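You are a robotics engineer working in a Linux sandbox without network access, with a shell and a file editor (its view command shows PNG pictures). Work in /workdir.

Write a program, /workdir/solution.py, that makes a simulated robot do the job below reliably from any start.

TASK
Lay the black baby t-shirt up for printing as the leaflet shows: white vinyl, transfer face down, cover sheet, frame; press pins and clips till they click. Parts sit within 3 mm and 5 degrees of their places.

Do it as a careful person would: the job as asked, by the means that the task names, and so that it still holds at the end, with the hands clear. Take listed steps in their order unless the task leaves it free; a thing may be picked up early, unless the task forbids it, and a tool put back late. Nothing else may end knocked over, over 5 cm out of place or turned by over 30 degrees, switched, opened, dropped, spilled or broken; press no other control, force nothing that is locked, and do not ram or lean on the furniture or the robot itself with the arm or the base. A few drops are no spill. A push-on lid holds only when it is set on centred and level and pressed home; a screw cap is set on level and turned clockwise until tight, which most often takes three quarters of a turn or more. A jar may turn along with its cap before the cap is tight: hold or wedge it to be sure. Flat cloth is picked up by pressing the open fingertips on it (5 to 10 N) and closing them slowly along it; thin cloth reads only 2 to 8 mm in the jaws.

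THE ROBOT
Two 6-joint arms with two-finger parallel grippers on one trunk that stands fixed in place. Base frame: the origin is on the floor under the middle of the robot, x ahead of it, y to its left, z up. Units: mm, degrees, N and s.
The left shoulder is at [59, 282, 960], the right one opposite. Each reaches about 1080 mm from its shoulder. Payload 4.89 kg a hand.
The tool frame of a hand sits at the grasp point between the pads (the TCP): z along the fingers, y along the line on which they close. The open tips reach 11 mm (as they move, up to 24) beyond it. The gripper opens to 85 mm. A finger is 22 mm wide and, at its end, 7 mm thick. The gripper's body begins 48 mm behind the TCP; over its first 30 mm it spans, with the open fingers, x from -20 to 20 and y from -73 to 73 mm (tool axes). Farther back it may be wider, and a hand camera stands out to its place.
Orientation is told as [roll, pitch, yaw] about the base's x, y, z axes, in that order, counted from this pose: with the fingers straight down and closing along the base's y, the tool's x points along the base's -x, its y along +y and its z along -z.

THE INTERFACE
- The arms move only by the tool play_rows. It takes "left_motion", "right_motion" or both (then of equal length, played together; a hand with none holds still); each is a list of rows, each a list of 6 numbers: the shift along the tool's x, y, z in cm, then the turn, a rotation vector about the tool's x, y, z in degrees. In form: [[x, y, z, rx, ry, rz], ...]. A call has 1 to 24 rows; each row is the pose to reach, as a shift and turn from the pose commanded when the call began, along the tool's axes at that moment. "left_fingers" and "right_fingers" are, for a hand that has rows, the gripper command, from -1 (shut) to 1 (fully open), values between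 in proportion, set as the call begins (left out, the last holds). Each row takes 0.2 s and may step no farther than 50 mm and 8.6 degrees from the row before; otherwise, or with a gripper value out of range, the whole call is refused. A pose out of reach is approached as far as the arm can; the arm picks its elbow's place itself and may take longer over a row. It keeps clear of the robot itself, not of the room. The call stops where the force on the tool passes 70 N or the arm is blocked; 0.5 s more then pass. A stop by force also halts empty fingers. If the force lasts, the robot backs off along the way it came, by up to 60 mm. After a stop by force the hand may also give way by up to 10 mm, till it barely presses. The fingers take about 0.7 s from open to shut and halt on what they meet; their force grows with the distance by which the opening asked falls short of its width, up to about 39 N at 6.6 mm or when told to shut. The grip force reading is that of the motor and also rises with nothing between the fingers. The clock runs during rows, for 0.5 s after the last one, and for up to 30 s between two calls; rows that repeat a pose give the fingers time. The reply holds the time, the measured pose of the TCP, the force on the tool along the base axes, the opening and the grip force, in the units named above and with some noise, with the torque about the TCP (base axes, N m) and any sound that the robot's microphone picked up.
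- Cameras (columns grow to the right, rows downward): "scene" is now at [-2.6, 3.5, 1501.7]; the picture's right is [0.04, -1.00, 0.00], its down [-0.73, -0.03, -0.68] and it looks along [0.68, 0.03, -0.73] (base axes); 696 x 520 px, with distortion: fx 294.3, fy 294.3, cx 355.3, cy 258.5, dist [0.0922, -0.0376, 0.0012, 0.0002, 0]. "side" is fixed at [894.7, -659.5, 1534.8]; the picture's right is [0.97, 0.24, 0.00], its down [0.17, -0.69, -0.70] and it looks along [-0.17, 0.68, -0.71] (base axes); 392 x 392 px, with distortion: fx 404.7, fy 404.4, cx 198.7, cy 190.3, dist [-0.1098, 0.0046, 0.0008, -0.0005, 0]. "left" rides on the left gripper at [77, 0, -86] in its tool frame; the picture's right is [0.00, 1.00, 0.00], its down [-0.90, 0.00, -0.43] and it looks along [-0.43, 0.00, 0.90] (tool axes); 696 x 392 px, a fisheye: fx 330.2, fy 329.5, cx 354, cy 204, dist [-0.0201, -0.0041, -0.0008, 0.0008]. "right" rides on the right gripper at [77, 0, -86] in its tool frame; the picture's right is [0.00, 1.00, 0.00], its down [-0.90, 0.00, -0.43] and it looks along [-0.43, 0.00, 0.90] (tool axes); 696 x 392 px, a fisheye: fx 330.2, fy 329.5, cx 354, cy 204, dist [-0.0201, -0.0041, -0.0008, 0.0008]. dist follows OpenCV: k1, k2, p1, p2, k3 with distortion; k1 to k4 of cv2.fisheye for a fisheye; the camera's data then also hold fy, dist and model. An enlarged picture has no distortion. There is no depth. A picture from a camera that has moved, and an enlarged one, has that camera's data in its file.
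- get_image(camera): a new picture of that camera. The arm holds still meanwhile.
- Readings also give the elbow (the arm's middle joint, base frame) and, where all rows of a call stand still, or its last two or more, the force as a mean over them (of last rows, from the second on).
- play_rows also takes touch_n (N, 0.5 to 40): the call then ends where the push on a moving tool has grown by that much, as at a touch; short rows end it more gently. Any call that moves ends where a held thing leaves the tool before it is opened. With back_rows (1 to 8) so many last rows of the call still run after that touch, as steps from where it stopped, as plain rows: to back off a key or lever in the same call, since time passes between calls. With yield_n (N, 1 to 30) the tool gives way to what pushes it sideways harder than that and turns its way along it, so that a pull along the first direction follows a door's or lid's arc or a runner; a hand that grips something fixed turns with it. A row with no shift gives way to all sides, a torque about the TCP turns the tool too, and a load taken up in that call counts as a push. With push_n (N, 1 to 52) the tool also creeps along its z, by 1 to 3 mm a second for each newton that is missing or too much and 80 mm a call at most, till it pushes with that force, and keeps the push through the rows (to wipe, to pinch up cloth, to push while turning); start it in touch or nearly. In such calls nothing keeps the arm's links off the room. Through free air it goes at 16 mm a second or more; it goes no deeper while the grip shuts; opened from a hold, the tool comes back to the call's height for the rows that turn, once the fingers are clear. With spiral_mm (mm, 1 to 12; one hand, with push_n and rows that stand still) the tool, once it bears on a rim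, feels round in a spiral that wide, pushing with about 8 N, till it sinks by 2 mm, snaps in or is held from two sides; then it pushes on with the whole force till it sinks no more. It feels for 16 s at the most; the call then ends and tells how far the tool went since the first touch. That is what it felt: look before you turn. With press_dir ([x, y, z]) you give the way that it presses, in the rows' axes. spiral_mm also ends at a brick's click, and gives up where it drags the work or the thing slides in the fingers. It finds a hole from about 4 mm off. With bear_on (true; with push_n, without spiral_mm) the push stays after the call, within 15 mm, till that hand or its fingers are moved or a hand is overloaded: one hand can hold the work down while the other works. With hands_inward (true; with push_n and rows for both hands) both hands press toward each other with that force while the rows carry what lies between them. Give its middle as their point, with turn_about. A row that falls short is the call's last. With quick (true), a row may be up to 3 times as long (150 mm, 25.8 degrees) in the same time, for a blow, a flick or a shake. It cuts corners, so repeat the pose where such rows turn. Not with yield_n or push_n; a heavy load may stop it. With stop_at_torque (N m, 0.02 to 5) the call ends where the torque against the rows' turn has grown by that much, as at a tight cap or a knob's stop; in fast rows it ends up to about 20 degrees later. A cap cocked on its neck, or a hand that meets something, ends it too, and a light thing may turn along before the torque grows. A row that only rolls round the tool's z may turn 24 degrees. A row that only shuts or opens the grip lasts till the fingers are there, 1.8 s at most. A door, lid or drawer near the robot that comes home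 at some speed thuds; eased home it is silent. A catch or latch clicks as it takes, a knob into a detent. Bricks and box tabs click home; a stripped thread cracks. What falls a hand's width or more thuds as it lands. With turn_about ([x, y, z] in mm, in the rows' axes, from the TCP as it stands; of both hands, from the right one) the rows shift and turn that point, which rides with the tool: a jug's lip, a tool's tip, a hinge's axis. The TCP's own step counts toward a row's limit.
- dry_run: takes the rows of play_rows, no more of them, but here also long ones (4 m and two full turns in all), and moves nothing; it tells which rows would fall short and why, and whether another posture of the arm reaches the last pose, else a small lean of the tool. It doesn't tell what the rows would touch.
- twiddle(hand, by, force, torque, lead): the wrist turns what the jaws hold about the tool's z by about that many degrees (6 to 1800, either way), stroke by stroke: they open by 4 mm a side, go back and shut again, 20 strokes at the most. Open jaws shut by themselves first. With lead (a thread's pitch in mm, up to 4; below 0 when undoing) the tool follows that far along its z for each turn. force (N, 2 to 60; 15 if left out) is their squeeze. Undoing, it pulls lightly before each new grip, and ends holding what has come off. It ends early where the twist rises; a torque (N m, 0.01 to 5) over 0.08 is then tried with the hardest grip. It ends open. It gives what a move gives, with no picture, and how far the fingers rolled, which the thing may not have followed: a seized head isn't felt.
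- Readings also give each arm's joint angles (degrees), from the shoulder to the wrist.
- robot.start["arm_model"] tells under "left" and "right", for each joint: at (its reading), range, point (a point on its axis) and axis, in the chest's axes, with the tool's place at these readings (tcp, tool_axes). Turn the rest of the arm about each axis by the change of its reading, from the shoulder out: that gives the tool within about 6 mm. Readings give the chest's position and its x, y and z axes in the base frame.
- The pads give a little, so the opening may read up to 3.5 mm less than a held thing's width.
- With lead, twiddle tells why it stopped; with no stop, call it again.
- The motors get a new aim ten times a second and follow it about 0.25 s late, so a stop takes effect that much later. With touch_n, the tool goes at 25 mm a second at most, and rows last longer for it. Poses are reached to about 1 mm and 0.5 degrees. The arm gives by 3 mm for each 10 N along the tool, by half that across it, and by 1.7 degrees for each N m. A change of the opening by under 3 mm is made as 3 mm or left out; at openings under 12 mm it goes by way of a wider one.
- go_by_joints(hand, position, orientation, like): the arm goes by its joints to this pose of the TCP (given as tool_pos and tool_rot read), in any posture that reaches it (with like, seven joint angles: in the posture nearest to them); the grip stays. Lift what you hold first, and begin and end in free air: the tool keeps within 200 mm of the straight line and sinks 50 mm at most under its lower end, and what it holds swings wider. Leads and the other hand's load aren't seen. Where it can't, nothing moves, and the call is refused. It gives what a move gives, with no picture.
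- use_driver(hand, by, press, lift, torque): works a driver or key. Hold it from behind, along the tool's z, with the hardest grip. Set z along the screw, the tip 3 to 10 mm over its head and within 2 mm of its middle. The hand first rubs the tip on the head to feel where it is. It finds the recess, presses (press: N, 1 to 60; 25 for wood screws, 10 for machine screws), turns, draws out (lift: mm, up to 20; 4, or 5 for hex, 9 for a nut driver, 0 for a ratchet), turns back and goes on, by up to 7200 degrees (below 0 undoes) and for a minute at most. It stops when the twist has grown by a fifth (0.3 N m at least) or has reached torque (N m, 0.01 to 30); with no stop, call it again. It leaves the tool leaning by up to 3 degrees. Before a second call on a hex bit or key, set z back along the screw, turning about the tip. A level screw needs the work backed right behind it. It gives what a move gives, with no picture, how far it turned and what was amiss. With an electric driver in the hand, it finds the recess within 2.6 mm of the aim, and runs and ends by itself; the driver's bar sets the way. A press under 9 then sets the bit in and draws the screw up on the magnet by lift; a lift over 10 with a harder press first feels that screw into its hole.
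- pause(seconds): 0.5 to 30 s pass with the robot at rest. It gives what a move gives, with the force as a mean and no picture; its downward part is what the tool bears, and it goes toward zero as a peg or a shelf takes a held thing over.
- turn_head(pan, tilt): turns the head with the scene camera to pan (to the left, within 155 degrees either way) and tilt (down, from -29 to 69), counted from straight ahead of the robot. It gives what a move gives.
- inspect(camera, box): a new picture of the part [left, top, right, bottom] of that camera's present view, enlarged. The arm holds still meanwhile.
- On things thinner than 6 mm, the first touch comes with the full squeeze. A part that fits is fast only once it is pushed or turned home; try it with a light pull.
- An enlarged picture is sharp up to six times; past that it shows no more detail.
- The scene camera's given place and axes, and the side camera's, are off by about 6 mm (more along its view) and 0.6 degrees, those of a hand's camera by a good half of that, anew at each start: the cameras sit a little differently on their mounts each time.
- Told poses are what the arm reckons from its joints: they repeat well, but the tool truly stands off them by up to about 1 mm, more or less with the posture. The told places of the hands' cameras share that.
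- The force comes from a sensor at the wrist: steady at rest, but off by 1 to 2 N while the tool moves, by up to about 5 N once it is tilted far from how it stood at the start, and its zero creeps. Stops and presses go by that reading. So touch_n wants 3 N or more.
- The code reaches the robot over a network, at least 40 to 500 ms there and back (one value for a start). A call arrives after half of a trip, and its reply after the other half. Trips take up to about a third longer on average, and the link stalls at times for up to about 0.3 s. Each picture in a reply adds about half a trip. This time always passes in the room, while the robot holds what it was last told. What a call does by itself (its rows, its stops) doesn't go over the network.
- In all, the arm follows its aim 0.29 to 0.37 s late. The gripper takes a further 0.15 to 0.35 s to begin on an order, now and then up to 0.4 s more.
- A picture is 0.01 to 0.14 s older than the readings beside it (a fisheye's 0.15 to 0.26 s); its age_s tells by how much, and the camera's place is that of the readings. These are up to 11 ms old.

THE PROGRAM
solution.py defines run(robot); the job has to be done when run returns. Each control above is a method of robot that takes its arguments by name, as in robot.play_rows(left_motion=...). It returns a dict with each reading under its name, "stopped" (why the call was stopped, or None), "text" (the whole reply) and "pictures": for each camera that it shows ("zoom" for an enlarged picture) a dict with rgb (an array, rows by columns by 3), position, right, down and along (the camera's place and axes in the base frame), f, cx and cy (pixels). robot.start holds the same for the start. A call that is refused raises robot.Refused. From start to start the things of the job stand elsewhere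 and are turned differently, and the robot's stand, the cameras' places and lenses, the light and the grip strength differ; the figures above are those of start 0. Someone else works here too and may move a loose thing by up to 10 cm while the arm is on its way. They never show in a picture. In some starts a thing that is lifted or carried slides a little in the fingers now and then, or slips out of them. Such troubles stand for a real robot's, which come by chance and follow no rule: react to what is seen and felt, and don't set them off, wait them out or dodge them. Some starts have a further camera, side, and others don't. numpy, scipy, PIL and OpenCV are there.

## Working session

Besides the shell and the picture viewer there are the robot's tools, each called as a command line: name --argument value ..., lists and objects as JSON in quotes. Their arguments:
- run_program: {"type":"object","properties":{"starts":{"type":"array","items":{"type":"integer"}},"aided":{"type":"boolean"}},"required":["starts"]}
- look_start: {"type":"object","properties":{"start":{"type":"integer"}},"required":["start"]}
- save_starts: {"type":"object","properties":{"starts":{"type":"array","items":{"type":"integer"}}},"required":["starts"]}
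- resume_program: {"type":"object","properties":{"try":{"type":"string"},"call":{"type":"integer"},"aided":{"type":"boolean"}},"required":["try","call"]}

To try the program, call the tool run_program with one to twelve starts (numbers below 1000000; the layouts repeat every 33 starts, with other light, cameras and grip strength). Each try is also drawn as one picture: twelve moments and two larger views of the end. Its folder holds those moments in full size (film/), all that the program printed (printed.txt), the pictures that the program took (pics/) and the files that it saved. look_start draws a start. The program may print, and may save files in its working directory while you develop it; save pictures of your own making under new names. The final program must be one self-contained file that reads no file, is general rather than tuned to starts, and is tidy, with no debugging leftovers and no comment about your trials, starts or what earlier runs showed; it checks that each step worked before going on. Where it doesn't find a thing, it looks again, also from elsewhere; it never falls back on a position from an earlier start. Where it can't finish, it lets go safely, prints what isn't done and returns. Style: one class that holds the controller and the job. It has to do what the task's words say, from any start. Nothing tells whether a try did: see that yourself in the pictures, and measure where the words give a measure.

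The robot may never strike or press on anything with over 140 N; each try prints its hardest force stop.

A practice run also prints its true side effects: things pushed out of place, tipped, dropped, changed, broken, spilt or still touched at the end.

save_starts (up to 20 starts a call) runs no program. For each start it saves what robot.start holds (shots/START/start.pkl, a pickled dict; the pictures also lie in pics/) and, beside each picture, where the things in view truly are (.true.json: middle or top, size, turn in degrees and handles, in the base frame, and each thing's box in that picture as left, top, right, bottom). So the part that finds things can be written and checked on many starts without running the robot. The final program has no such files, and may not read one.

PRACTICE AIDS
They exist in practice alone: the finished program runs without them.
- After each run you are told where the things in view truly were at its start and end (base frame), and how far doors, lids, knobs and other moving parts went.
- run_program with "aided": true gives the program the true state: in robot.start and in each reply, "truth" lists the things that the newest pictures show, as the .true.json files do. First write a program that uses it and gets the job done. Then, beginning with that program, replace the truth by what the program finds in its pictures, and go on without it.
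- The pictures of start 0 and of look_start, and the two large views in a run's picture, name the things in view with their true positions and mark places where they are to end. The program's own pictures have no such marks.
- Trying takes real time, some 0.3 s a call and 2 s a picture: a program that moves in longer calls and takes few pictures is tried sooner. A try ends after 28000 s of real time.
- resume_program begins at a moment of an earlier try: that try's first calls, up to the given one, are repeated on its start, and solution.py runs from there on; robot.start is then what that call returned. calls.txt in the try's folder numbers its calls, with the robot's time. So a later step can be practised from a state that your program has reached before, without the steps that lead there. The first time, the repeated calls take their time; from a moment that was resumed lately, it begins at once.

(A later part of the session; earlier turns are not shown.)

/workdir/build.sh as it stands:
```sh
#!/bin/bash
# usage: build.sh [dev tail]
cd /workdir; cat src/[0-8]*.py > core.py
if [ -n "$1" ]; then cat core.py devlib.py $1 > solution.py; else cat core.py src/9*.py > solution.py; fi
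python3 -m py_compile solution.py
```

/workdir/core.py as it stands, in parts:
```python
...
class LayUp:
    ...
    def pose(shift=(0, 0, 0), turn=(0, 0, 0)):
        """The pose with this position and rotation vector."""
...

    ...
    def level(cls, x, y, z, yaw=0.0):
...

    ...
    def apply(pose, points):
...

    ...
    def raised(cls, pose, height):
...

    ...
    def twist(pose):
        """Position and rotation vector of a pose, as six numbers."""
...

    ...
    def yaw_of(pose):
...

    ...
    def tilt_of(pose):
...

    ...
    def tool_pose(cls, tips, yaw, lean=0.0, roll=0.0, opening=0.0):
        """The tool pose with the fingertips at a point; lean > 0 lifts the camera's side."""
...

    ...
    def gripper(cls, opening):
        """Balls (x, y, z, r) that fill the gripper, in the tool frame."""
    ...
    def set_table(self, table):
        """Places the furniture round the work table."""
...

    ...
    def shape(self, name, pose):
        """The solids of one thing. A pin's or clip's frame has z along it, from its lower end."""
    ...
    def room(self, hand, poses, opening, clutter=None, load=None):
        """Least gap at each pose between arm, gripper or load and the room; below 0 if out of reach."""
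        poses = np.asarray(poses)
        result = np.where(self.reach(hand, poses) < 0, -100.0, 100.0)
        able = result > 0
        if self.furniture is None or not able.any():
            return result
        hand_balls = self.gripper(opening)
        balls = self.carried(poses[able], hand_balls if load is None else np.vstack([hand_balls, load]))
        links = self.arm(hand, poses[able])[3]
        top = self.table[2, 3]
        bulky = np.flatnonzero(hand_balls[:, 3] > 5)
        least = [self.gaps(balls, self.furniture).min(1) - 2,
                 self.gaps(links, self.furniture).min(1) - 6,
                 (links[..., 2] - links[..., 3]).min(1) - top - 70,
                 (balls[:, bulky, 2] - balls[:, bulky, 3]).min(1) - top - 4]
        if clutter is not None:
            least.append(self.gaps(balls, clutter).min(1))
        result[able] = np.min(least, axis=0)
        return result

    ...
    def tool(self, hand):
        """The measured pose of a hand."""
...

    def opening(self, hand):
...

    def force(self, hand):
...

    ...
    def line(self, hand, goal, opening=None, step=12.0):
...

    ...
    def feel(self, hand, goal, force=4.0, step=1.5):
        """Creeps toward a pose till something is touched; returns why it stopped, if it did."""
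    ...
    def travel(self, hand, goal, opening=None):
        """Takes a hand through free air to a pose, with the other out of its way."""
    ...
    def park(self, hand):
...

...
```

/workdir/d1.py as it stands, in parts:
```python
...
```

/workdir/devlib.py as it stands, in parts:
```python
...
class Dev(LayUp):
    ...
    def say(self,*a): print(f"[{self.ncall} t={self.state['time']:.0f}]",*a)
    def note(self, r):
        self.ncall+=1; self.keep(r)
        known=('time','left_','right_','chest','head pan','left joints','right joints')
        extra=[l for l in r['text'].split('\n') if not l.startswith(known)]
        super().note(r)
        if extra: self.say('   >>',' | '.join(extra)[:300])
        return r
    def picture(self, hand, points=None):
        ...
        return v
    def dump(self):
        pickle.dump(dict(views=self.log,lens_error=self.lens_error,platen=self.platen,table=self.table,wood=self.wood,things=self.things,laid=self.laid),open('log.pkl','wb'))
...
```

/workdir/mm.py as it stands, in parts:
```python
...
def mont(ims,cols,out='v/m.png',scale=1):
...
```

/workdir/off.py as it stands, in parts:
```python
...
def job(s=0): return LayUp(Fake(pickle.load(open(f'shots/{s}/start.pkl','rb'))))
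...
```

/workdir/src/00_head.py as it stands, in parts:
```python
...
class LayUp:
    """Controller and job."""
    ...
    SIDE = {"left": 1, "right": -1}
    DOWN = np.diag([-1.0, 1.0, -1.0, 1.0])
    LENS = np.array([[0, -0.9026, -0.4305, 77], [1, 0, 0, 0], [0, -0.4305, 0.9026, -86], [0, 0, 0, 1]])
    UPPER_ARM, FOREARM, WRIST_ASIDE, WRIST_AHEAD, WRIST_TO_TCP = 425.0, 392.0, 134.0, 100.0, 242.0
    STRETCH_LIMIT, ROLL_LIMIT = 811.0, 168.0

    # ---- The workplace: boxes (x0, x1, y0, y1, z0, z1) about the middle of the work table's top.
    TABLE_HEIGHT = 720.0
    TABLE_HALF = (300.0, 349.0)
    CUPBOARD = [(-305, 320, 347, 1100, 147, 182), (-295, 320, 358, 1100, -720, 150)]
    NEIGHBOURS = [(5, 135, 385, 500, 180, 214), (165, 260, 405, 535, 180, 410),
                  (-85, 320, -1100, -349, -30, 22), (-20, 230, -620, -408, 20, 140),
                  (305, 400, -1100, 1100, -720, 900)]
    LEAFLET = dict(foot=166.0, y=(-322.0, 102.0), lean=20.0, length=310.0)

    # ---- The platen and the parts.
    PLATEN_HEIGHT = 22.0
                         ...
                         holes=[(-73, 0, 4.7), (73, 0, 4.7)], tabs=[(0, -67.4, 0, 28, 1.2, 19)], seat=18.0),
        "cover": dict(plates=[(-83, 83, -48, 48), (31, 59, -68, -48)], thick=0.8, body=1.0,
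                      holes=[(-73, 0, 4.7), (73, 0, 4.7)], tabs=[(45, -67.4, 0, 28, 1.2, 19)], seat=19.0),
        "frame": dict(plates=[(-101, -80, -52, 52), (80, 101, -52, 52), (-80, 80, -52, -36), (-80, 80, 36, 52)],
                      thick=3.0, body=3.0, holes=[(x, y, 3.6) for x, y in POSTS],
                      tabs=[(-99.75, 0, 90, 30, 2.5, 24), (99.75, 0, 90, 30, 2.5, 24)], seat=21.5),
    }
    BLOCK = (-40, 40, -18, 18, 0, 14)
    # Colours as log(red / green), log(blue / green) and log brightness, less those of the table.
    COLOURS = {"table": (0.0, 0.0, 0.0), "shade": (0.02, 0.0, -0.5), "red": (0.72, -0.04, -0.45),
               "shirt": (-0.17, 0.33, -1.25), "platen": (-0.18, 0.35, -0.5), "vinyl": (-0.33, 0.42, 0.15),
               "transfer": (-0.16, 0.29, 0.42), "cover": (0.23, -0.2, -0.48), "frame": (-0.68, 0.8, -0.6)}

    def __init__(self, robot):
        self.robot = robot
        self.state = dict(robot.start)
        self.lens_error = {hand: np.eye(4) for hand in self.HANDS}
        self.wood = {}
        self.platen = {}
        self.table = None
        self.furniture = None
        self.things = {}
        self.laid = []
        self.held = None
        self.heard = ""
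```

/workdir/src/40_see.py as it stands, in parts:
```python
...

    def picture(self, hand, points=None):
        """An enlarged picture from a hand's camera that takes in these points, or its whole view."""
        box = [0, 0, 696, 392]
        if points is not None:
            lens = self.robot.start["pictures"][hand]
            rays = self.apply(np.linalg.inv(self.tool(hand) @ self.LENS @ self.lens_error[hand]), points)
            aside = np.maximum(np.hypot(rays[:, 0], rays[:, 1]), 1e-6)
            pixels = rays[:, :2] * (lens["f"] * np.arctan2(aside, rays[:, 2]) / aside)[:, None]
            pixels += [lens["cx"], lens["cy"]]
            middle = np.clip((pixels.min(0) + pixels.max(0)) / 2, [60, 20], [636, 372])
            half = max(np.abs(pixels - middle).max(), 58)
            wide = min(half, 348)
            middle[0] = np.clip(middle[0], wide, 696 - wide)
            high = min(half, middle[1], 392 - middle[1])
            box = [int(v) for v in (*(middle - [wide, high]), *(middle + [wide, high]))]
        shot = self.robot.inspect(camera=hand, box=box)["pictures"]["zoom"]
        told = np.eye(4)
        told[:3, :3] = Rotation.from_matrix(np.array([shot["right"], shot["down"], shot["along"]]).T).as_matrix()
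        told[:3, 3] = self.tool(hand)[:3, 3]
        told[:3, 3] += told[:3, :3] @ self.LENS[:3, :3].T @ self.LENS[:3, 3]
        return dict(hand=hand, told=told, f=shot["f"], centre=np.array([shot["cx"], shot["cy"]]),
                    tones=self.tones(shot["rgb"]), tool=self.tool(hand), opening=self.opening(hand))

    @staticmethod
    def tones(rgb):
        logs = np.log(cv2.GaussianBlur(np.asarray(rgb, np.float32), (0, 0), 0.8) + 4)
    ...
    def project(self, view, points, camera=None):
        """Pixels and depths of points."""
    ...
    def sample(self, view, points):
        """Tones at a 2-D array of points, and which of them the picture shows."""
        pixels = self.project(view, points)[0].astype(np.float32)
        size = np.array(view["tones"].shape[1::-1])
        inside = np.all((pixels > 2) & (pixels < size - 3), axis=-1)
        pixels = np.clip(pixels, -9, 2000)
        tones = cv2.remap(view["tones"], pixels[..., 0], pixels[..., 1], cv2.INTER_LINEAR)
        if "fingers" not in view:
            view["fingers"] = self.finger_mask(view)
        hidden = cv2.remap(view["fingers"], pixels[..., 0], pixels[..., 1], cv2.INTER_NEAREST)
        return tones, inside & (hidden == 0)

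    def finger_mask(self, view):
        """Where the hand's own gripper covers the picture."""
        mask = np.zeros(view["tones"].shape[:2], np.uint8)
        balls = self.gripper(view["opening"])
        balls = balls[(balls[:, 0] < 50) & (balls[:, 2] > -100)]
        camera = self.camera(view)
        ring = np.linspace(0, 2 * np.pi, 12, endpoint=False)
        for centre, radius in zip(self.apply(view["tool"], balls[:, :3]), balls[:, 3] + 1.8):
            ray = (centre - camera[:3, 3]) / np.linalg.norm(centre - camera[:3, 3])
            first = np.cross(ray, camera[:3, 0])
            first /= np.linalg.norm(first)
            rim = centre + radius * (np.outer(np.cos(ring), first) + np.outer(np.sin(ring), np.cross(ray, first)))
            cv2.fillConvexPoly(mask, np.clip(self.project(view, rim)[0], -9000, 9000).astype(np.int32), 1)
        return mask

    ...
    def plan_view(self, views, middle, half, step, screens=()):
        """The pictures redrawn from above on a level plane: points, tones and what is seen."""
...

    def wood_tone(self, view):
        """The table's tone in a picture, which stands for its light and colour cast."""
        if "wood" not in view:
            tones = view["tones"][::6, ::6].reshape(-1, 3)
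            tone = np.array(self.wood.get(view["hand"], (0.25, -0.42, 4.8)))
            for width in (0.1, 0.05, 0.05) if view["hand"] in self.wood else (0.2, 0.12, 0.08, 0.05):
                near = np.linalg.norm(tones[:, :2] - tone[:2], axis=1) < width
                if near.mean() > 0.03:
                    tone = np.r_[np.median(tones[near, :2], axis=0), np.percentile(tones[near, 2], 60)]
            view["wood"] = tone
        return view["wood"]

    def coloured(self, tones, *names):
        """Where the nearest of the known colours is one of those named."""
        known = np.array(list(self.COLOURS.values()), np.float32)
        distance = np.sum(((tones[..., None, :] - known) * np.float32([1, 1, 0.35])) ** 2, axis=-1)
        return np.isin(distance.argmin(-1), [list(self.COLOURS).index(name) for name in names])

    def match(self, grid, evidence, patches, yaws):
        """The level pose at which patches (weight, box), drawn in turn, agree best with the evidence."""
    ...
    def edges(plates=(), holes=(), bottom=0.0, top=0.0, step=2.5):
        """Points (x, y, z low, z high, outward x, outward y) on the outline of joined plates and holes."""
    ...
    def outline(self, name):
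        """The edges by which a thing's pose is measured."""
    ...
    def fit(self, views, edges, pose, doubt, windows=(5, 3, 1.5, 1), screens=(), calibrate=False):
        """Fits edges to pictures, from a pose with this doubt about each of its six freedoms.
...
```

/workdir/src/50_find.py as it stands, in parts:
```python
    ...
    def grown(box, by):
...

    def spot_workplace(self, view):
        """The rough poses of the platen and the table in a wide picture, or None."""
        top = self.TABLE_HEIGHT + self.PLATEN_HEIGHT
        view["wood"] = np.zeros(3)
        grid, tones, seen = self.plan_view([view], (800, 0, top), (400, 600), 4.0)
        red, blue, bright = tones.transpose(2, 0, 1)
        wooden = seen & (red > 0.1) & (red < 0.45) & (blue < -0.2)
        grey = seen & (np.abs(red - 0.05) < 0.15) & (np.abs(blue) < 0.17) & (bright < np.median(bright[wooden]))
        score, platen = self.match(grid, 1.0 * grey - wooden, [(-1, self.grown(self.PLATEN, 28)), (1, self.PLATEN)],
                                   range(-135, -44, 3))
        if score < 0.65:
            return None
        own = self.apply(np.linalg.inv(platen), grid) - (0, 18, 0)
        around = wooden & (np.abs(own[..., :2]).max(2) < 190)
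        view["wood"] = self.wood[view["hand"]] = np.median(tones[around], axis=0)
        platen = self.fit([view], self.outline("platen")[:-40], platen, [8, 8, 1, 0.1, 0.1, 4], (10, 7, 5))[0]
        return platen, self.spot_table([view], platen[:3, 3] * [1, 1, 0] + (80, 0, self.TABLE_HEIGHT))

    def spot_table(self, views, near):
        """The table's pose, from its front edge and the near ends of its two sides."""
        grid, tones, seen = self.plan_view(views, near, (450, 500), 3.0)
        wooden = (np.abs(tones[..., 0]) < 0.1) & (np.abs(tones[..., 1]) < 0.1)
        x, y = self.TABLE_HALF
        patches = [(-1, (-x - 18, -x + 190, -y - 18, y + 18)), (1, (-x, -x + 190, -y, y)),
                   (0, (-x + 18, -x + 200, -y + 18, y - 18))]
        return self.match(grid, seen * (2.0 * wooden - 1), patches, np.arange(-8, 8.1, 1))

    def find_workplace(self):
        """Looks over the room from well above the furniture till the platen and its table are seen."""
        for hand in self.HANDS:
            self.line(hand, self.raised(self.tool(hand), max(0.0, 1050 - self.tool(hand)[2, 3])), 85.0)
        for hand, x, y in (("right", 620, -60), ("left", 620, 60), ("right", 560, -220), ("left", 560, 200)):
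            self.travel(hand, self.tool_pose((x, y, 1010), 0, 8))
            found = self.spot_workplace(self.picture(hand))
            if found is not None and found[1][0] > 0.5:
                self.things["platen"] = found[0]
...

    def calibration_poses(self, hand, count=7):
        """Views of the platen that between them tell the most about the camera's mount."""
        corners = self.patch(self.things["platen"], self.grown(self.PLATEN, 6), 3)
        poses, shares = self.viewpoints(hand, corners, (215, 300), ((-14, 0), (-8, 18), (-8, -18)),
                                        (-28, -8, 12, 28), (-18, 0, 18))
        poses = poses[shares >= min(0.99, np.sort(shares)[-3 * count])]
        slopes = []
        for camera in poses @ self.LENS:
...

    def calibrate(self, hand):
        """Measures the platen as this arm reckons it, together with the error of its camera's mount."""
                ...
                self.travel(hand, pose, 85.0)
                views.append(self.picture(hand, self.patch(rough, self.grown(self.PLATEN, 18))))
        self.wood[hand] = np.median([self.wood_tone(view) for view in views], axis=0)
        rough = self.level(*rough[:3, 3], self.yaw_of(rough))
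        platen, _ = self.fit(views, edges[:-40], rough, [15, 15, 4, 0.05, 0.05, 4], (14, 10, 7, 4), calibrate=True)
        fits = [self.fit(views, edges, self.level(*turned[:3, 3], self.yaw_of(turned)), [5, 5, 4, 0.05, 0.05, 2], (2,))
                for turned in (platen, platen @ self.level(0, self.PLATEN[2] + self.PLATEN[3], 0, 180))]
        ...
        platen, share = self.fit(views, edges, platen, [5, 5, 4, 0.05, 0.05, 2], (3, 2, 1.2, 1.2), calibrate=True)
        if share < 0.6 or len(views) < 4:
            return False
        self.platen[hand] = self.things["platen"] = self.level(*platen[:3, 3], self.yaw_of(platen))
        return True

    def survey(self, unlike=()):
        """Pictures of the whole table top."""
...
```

View /workdir/v/m.png

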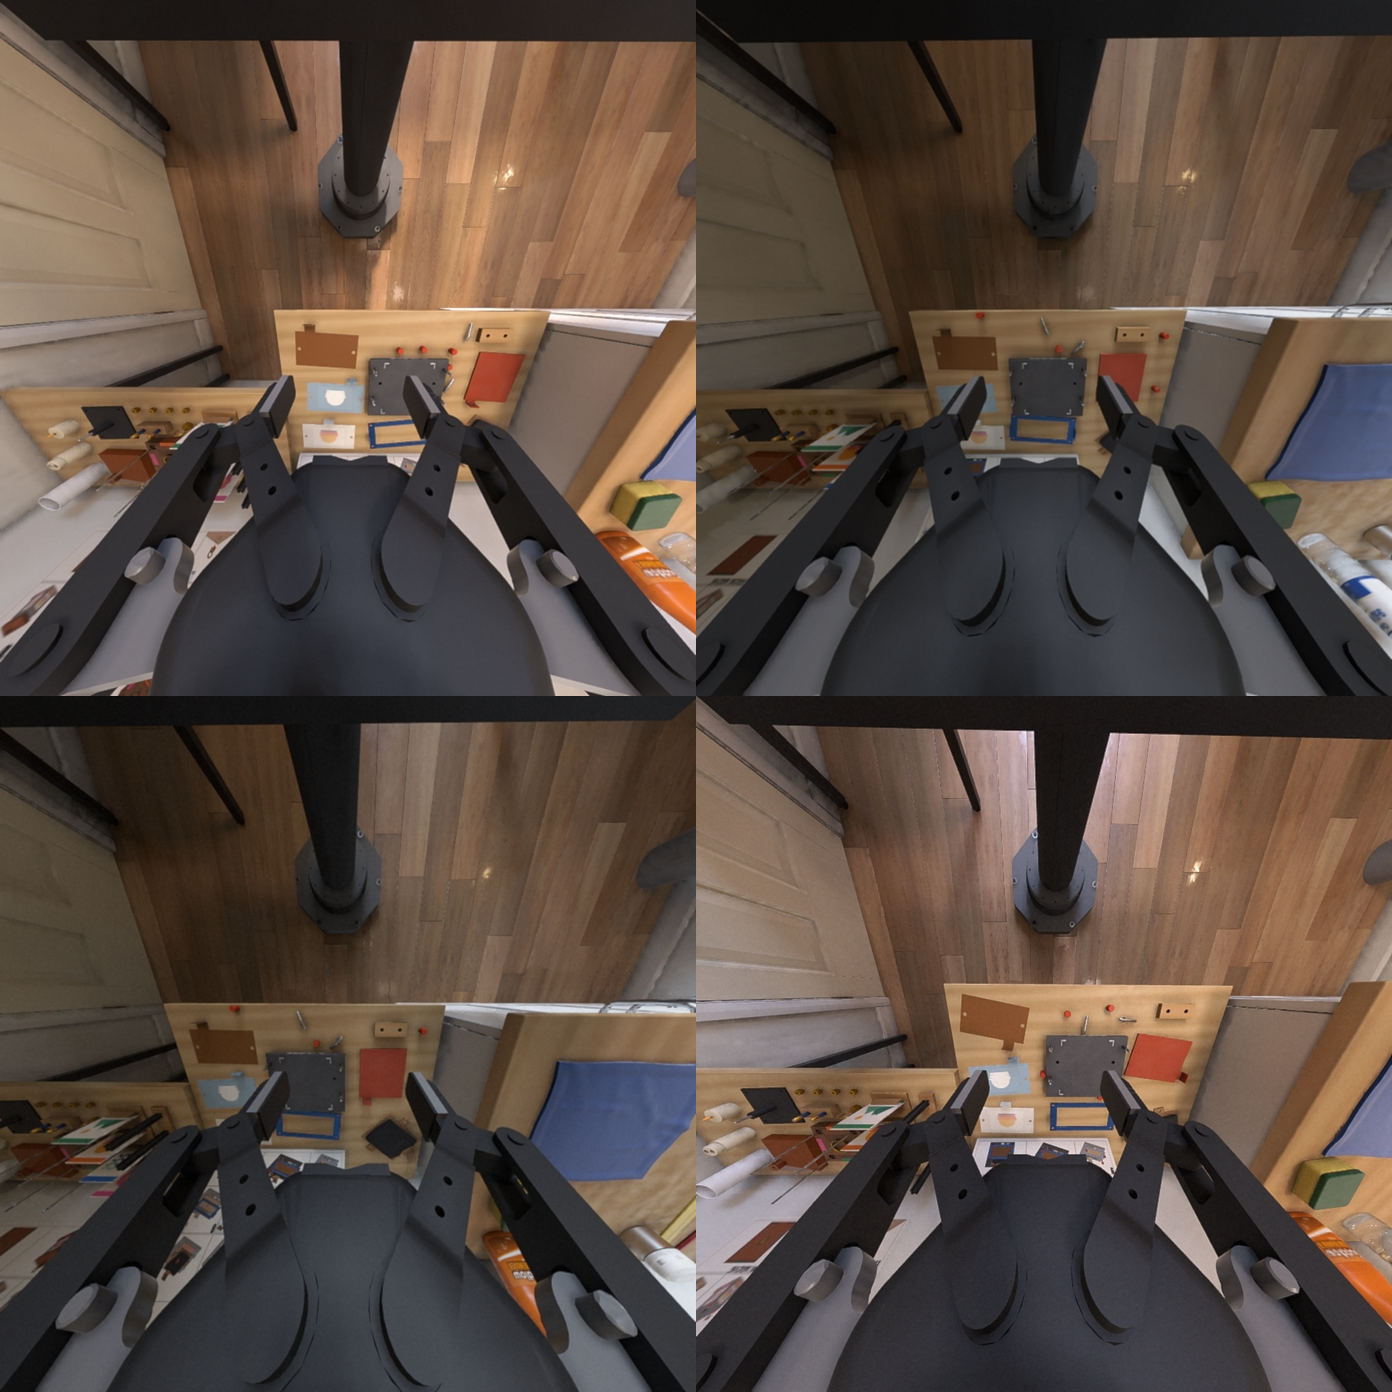

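```bash
cd /workdir && python3 - <<'E'
import re
p='src/50_find.py'; s=open(p).read()
a=s.index('    def spot_workplace'); b=s.index('    def calibration_poses')
new='''    def spot_workplace(self, view):
        """The rough poses of the platen and the table in a wide picture, or None."""
        top = self.TABLE_HEIGHT + self.PLATEN_HEIGHT
        view["wood"] = np.zeros(3)
        grid, tones, seen = self.plan_view([view], (800, 0, top), (330, 420), 3.0)
        wood = view["wood"] = self.commonest(tones[seen], self.WOOD, (0.25, 0.15, 0.1, 0.06))
        grey = seen & self.coloured(tones - wood, "platen", "shirt")
        wooden = seen & self.coloured(tones - wood, "table", "shade")
        score, platen = self.match(grid, 1.0 * grey - wooden, [(-1, self.grown(self.PLATEN, 28)), (1, self.PLATEN)],
                                   range(-135, -44, 3))
        platen = self.fit([view], self.outline("platen")[:-40], platen, [8, 8, 0.1, 0.1, 0.1, 4], (10, 7, 5))[0]
        grid, tones, seen = self.plan_view([view], platen[:3, 3] + (60, 0, -self.PLATEN_HEIGHT), (420, 480), 3.0)
        wooden = (np.abs(tones[..., 0]) < 0.08) & (np.abs(tones[..., 1]) < 0.1)
        x, y = self.TABLE_HALF
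        rim = [(-1, (-x - 18, -x + 190, -y - 18, y + 18)), (1, (-x, -x + 190, -y, y)),
               (0, (-x + 18, -x + 200, -y + 18, y - 18))]
        rim_score, table = self.match(grid, seen * (2.0 * wooden - 1), rim, np.arange(-8, 8.1, 1))
        self.scores = score, rim_score
        return (platen, table) if score > 0.6 and rim_score > 0.4 else None

    def find_workplace(self):
        """Looks over the room with the head, the hands held aside, till the platen and its table are seen."""
        for hand in self.HANDS:
            self.line(hand, self.raised(self.tool(hand), max(0.0, 1050 - self.tool(hand)[2, 3])), 85.0)
            self.park(hand)
        for pan, tilt in ((0, 45), (-12, 52), (12, 38), (0, 58)):
            self.note(self.robot.turn_head(pan=pan, tilt=tilt))
            found = self.spot_workplace(self.enlarged("scene", [168, 80, 528, 440]))
            if found is not None:
                self.things["platen"] = found[0]
                self.set_table(found[1])
                return
        raise RuntimeError("the platen and its table were not found")

'''
s=s[:a]+new+s[b:]
open(p,'w').write(s)
p='src/40_see.py'; s=open(p).read()
a=s.index('        shot = self.robot.inspect'); b=s.index('    @staticmethod\n    def tones')
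s=s[:a]+'''        view = self.enlarged(hand, box)
        told = view["told"]
        told[:3, 3] = self.tool(hand)[:3, 3] + told[:3, :3] @ self.LENS[:3, :3].T @ self.LENS[:3, 3]
        view["fingers"] = self.finger_mask(view, self.tool(hand), self.opening(hand))
        return view

    def enlarged(self, camera, box):
        shot = self.robot.inspect(camera=camera, box=box)["pictures"]["zoom"]
        told = self.pose(shot["position"])
        told[:3, :3] = Rotation.from_matrix(np.array([shot["right"], shot["down"], shot["along"]]).T).as_matrix()
        return dict(hand=camera, told=told, f=shot["f"], centre=np.array([shot["cx"], shot["cy"]]),
                    tones=self.tones(shot["rgb"]), fingers=np.zeros(shot["rgb"].shape[:2], np.uint8))

'''+s[b:]
s=s.replace('''        if "fingers" not in view:
            view["fingers"] = self.finger_mask(view)
''','')
s=s.replace('def finger_mask(self, view):','def finger_mask(self, view, tool, opening):').replace('self.gripper(view["opening"])','self.gripper(opening)').replace('self.apply(view["tool"], balls','self.apply(tool, balls')
a=s.index('    def wood_tone'); b=s.index('    def coloured')
s=s[:a]+'''    def wood_tone(self, view):
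        """The table's tone in a picture, which stands for its light and colour cast."""
        if "wood" not in view:
            tones = view["tones"][::6, ::6].reshape(-1, 3)
            known = self.wood.get(view["hand"])
            view["wood"] = (self.commonest(tones, self.WOOD, (0.2, 0.12, 0.08, 0.05)) if known is None
                            else self.commonest(tones, known, (0.1, 0.05, 0.05)))
        return view["wood"]

    @staticmethod
    def commonest(tones, tone, widths):
        """The commonest tone whose hue lies near a given one."""
        for width in widths:
            near = np.linalg.norm(tones[:, :2] - tone[:2], axis=1) < width
            if near.mean() > 0.03:
                tone = np.r_[np.median(tones[near, :2], axis=0), np.percentile(tones[near, 2], 60)]
        return np.array(tone)

'''+s[b:]
open(p,'w').write(s)
p='src/00_head.py'; s=open(p).read()
s=s.replace('''    # Colours as log(red / green), log(blue / green) and log brightness, less those of the table.
''','''    # Tones are log(red / green), log(blue / green) and log brightness; COLOURS are less the table's.
    WOOD = (0.25, -0.42, 4.8)
''').replace('for hand in self.HANDS}\n        self.wood','for hand in (*self.HANDS, "scene")}\n        self.wood')
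open(p,'w').write(s)
p='devlib.py'; s=open(p).read()
a=s.index('    def picture'); b=s.index('    def dump')
s=s[:a]+'''    def enlarged(self, camera, box):
        keep={}
        def grab(rgb): keep['rgb']=rgb; return LayUp.tones(rgb)
        self.tones=grab
        v=super().enlarged(camera, box); self.ncall+=1
        v['n']=self.ncall; v['rgb']=keep['rgb']
        self.log.append({**{k:x for k,x in v.items() if k not in('tones','fingers')},'tag':[f.name for f in traceback.extract_stack()][-6:-1],'things':dict(self.things),'held':dict(self.held) if self.held else None,
            'tool':None if camera=='scene' else self.tool(camera),'opening':None if camera=='scene' else self.opening(camera),'lens_error':dict(self.lens_error)})
        return v
'''+s[b:]
open(p,'w').write(s)
E
cat >> off.py <<'E'
def load(run):
    L=pickle.load(open(f'runs/{run}/log.pkl','rb')); J=job(0)
    J.lens_error.update(L['lens_error']); J.platen=L['platen']; J.wood=L['wood']; J.things=dict(L['things']); J.laid=L['laid']
    if L['table'] is not None: J.set_table(L['table'])
    for v in L['views']:
        v['tones']=LayUp.tones(v['rgb'])
        v['fingers']=np.zeros(v['rgb'].shape[:2],np.uint8) if v['tool'] is None else J.finger_mask(v,v['tool'],v['opening'])
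    return J,L['views']
def sceneview(s):
    P=pickle.load(open(f'shots/{s}/start.pkl','rb'))['pictures']['scene']
    K=np.array([[P['f'],0,P['cx']],[0,P['f'],P['cy']],[0,0,1]]); rgb=cv2.undistort(P['rgb'],K,np.array(P['dist']))
    told=np.eye(4); told[:3,:3]=Rotation.from_matrix(np.array([P['right'],P['down'],P['along']]).T).as_matrix(); told[:3,3]=P['position']
    return dict(hand='scene',told=told,f=P['f'],centre=np.array([P['cx'],P['cy']]),tones=LayUp.tones(rgb),fingers=np.zeros(rgb.shape[:2],np.uint8),rgb=rgb)
def show(T): return np.r_[T[:3,3],LayUp.yaw_of(T),LayUp.tilt_of(T)]
E
./build.sh d1.py && python3 - <<'E'
from off import *
for s in range(20):
    J=job(s); v=sceneview(s); r=J.spot_workplace(v)
    print(s,np.array(J.scores),v['wood'],None if r is None else (show(r[0]),show(r[1])), J.state['head pan, tilt'] if 'head pan, tilt' in J.state else '')
E
```

```text
0 [0.76 0.81] [ 0.26 -0.33  4.83] (array([737.83,  59.83, 742.  , -89.36,   0.04]), array([839.83,  65.83, 720.  ,   1.  ,   0.  ])) [2.4, 47.1]
1 [0.78 0.47] [ 0.24 -0.36  4.52] (array([740.59, -97.53, 742.  , -89.98,   0.02]), array([ 824.59, -100.53,  720.  ,    0.  ,    0.  ])) [-10.5, 47.5]
2 [0.87 0.41] [ 0.23 -0.33  4.75] (array([766.88,  63.64, 742.  , -89.53,   0.01]), array([844.88,  57.64, 720.  ,  -2.  ,   0.  ])) [4.7, 45.4]
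3 [0.75 0.56] [ 0.31 -0.41  4.83] (array([788.89, 108.01, 742.  , -90.03,   0.03]), array([872.89, 108.01, 720.  ,   0.  ,   0.  ])) [6.1, 44.4]
4 [0.8  0.36] [ 0.25 -0.37  4.54] None [0.0, 47.8]
5 [0.76 0.4 ] [ 0.25 -0.36  4.67] None [-6.5, 46.9]
6 [0.8  0.69] [ 0.25 -0.32  4.5 ] (array([ 739.91, -105.29,  742.01,  -89.14,    0.02]), array([841.91, -99.29, 720.01,   2.  ,   0.  ])) [-10.3, 45.9]
7 [0.78 0.46] [ 0.24 -0.33  4.54] (array([784.42, -40.03, 742.  , -89.7 ,   0.  ]), array([871.42, -40.03, 720.  ,   0.  ,   0.  ])) [-5.8, 45.2]
8 [0.76 0.61] [ 0.26 -0.38  4.85] (array([786.52,  58.04, 742.  , -90.01,   0.03]), array([870.52,  61.04, 720.  ,   0.  ,   0.  ])) [3.9, 45.9]
9 [0.75 0.5 ] [ 0.27 -0.39  4.78] (array([769.24, -51.84, 742.  , -87.64,   0.01]), array([853.24, -57.84, 720.  ,   0.  ,   0.  ])) [-9.4, 45.3]
10 [0.76 0.57] [ 0.24 -0.37  4.59] (array([727.52,  51.77, 742.  , -90.45,   0.06]), array([814.52,  51.77, 720.  ,   0.  ,   0.  ])) [0.4, 46.7]
11 [0.73 0.45] [ 0.22 -0.33  4.72] (array([723.77, -39.64, 742.  , -89.82,   0.03]), array([822.77, -36.64, 720.  ,   2.  ,   0.  ])) [-5.8, 46.5]
12 [0.77 0.42] [ 0.22 -0.3   4.34] (array([795.63, -38.98, 742.  , -91.06,   0.04]), array([897.63, -26.98, 720.  ,   3.  ,   0.  ])) [-1.0, 34.4]
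13 [0.83 0.63] [ 0.27 -0.36  4.59] (array([776.16,  10.84, 742.  , -89.57,   0.01]), array([863.16,  10.84, 720.  ,   1.  ,   0.  ])) [-3.6, 45.1]
14 [0.84 0.38] [ 0.28 -0.37  4.71] None [-0.4, 45.7]
15 [0.89 0.4 ] [ 0.21 -0.31  4.78] (array([712.15,  -6.71, 742.  , -88.62,   0.01]), array([1138.15,  -12.71,  720.  ,    0.  ,    0.  ])) [-3.1, 45.6]
16 [0.79 0.59] [ 0.29 -0.36  4.53] (array([788.36, -60.54, 742.  , -90.08,   0.04]), array([887.36, -51.54, 720.  ,   2.  ,   0.  ])) [0.2, 44.6]
17 [0.75 0.64] [ 0.21 -0.33  4.57] (array([744.42, -42.39, 742.  , -90.39,   0.01]), array([846.42, -39.39, 720.  ,   1.  ,   0.  ])) [0.9, 48.1]
18 [0.79 0.4 ] [ 0.24 -0.29  4.56] (array([ 785.1 , -103.81,  742.  ,  -90.33,    0.01]), array([ 860.1 , -109.81,  720.  ,   -3.  ,    0.  ])) [-8.9, 43.9]
19 [0.85 0.51] [ 0.31 -0.35  4.45] (array([747.94,  -9.  , 741.99, -88.98,   0.05]), array([837.94, -12.  , 719.99,   1.  ,   0.  ])) [1.1, 36.8]
```

```bash
cd /workdir && python3 - <<'E'
from off import *
ims=[]
for s in (0,4,14,15):
    J=job(s); v=sceneview(s); J.spot_workplace(v)
    grid,tones,seen=J.plan_view([v],(850,0,720),(420,480),3.)
    px=J.project(v,grid)[0].astype(np.float32); rgb=cv2.remap(v['rgb'],px[...,0],px[...,1],cv2.INTER_LINEAR)
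    w=(np.abs(tones[..., 0]) < 0.08) & (np.abs(tones[..., 1]) < 0.1)
    ims+=[rgb,(w*255).astype(np.uint8),np.clip(tones*[500,500,150]+128,0,255).astype(np.uint8)]
mont(ims,6,scale=1)
E
```

```text
(no output)
```

View /workdir/v/m.png

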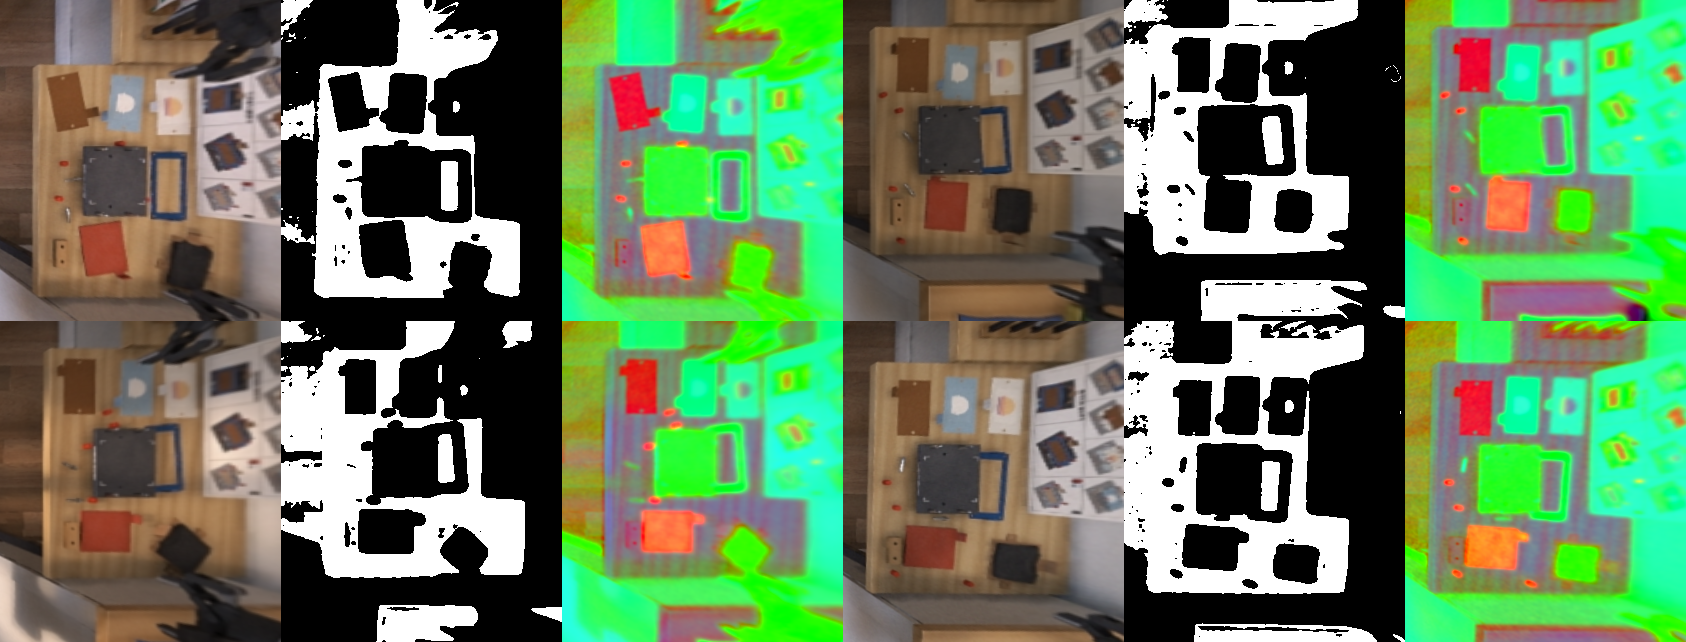

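```bash
cd /workdir && python3 - <<'E'
p='src/50_find.py'; s=open(p).read()
a=s.index('    def spot_workplace'); b=s.index('    def calibration_poses')
new='''    def spot_platen(self, view):
        """The rough pose of the platen in a wide picture, or None."""
        view["wood"] = np.zeros(3)
        grid, tones, seen = self.plan_view([view], (800, 0, self.TABLE_HEIGHT + self.PLATEN_HEIGHT), (330, 420), 3.0)
        tones -= self.commonest(tones[seen], self.WOOD, (0.25, 0.15, 0.1, 0.06))
        evidence = seen * (1.0 * self.coloured(tones, "platen", "shirt") - self.coloured(tones, "table", "shade"))
        score, platen = self.match(grid, evidence, [(-1, self.grown(self.PLATEN, 28)), (1, self.PLATEN)],
                                   range(-135, -44, 3))
        if score < 0.6:
            return None
        return self.fit([view], self.outline("platen")[:-40], platen, [8, 8, 0.1, 0.1, 0.1, 4], (10, 7, 5))[0]

    def set_platen(self, platen):
        """Notes the platen's pose and, from it, that of the table to which it is fixed."""
        self.things["platen"] = platen
        table = platen @ self.level(*self.TABLE_FROM_PLATEN)
        table[2, 3] = platen[2, 3] - self.PLATEN_HEIGHT
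        self.set_table(table)

    def find_workplace(self):
        """Looks over the room with the head, the hands held aside, then measures the platen with each hand."""
        for hand in self.HANDS:
            self.line(hand, self.raised(self.tool(hand), max(0.0, 1050 - self.tool(hand)[2, 3])), 85.0)
            self.park(hand)
        for pan, tilt in ((0, 45), (-12, 52), (12, 38), (0, 58)):
            self.note(self.robot.turn_head(pan=pan, tilt=tilt))
            platen = self.spot_platen(self.enlarged("scene", [168, 80, 528, 440]))
            if platen is not None:
                self.set_platen(platen)
                if all(self.calibrate(hand) for hand in ("right", "left")):
                    return
                for hand in self.HANDS:
                    self.park(hand)
        raise RuntimeError("the platen was not found")

'''
s=s[:a]+new+s[b:]
s=s.replace('''        self.platen[hand] = self.things["platen"] = self.level(*platen[:3, 3], self.yaw_of(platen))
''','''        self.platen[hand] = self.level(*platen[:3, 3], self.yaw_of(platen))
        self.set_platen(self.platen[hand])
''')
s=s.replace('''        platen, _ = self.fit(views, edges[:-40], rough, [15, 15, 4, 0.05, 0.05, 4], (14, 10, 7, 4), calibrate=True)
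''','''        grid, tones, seen = self.plan_view(views, rough[:3, 3], 190, 2.0)
        evidence = seen * (2.0 * self.coloured(tones, "platen", "shirt") - 1)
        rough = self.match(grid, evidence, [(-1, self.grown(self.PLATEN, 15)), (1, self.PLATEN)],
                           self.yaw_of(rough) + np.arange(-4, 5, 2))[1]
        platen, _ = self.fit(views, edges[:-40], rough, [15, 15, 4, 0.05, 0.05, 4], (10, 7, 4), calibrate=True)
''').replace('self.grown(self.PLATEN, 18))))','self.grown(self.PLATEN, 25))))')
s=s.replace('''        if share < 0.6 or len(views) < 4:''','''        self.share = share
        if share < 0.6 or len(views) < 4:''')
open(p,'w').write(s)
p='src/00_head.py'; s=open(p).read()
s=s.replace("    TABLE_HALF =","    TABLE_FROM_PLATEN = (0.0, 108.0, 0.0, 90.0)\n    TABLE_HALF =")
open(p,'w').write(s)
E
cat > d1.py <<'E'
def run(robot):
    J=Dev(robot)
    try:
        J.find_workplace(); J.say('table',J.show(J.table),J.share)
        for h in ('left','right'):
            J.say(h,J.show(J.platen[h]),J.twist(J.lens_error[h]))
            P=J.platen[h]; X=J.apply(P,(-20*J.SIDE[h],-30,0))
            J.travel(h,J.tool_pose(X+[0,0,70],0),0.); J.line(h,J.tool_pose(X+[0,0,6],0)); f0=J.force(h)
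            J.picture(h,J.apply(J.tool(h),[[0,30,24],[0,-30,24],[11,0,-20]]))
            J.feel(h,J.tool_pose(X+[0,0,-6],0),4,1.)
            J.say('touch',(J.tool(h)[:3,3]-X)-[0,0,24.2],J.force(h)-f0)
            J.line(h,J.tool_pose(X+[0,0,100],0))
        J.survey()
    finally:
        J.dump(); print('cpu',time.process_time(),'wall',time.time()-J.t0)
E
sed -i "s/        if extra: self.say('   >>',' | '.join(extra)\[:300\])/        extra=[l.replace('the force on the tool changed by as much as was asked; the commanded pose now lies on the row\\\\'s line, as far along as the tool got','TOUCH') for l in extra]\n        if extra: self.say('   >>',' | '.join(extra)[:300])/" devlib.py && ./build.sh d1.py && grep -n TOUCH devlib.py
```

```text
16:        extra=[l.replace('the force on the tool changed by as much as was asked; the commanded pose now lies on the row\'s line, as far along as the tool got','TOUCH') for l in extra]
```

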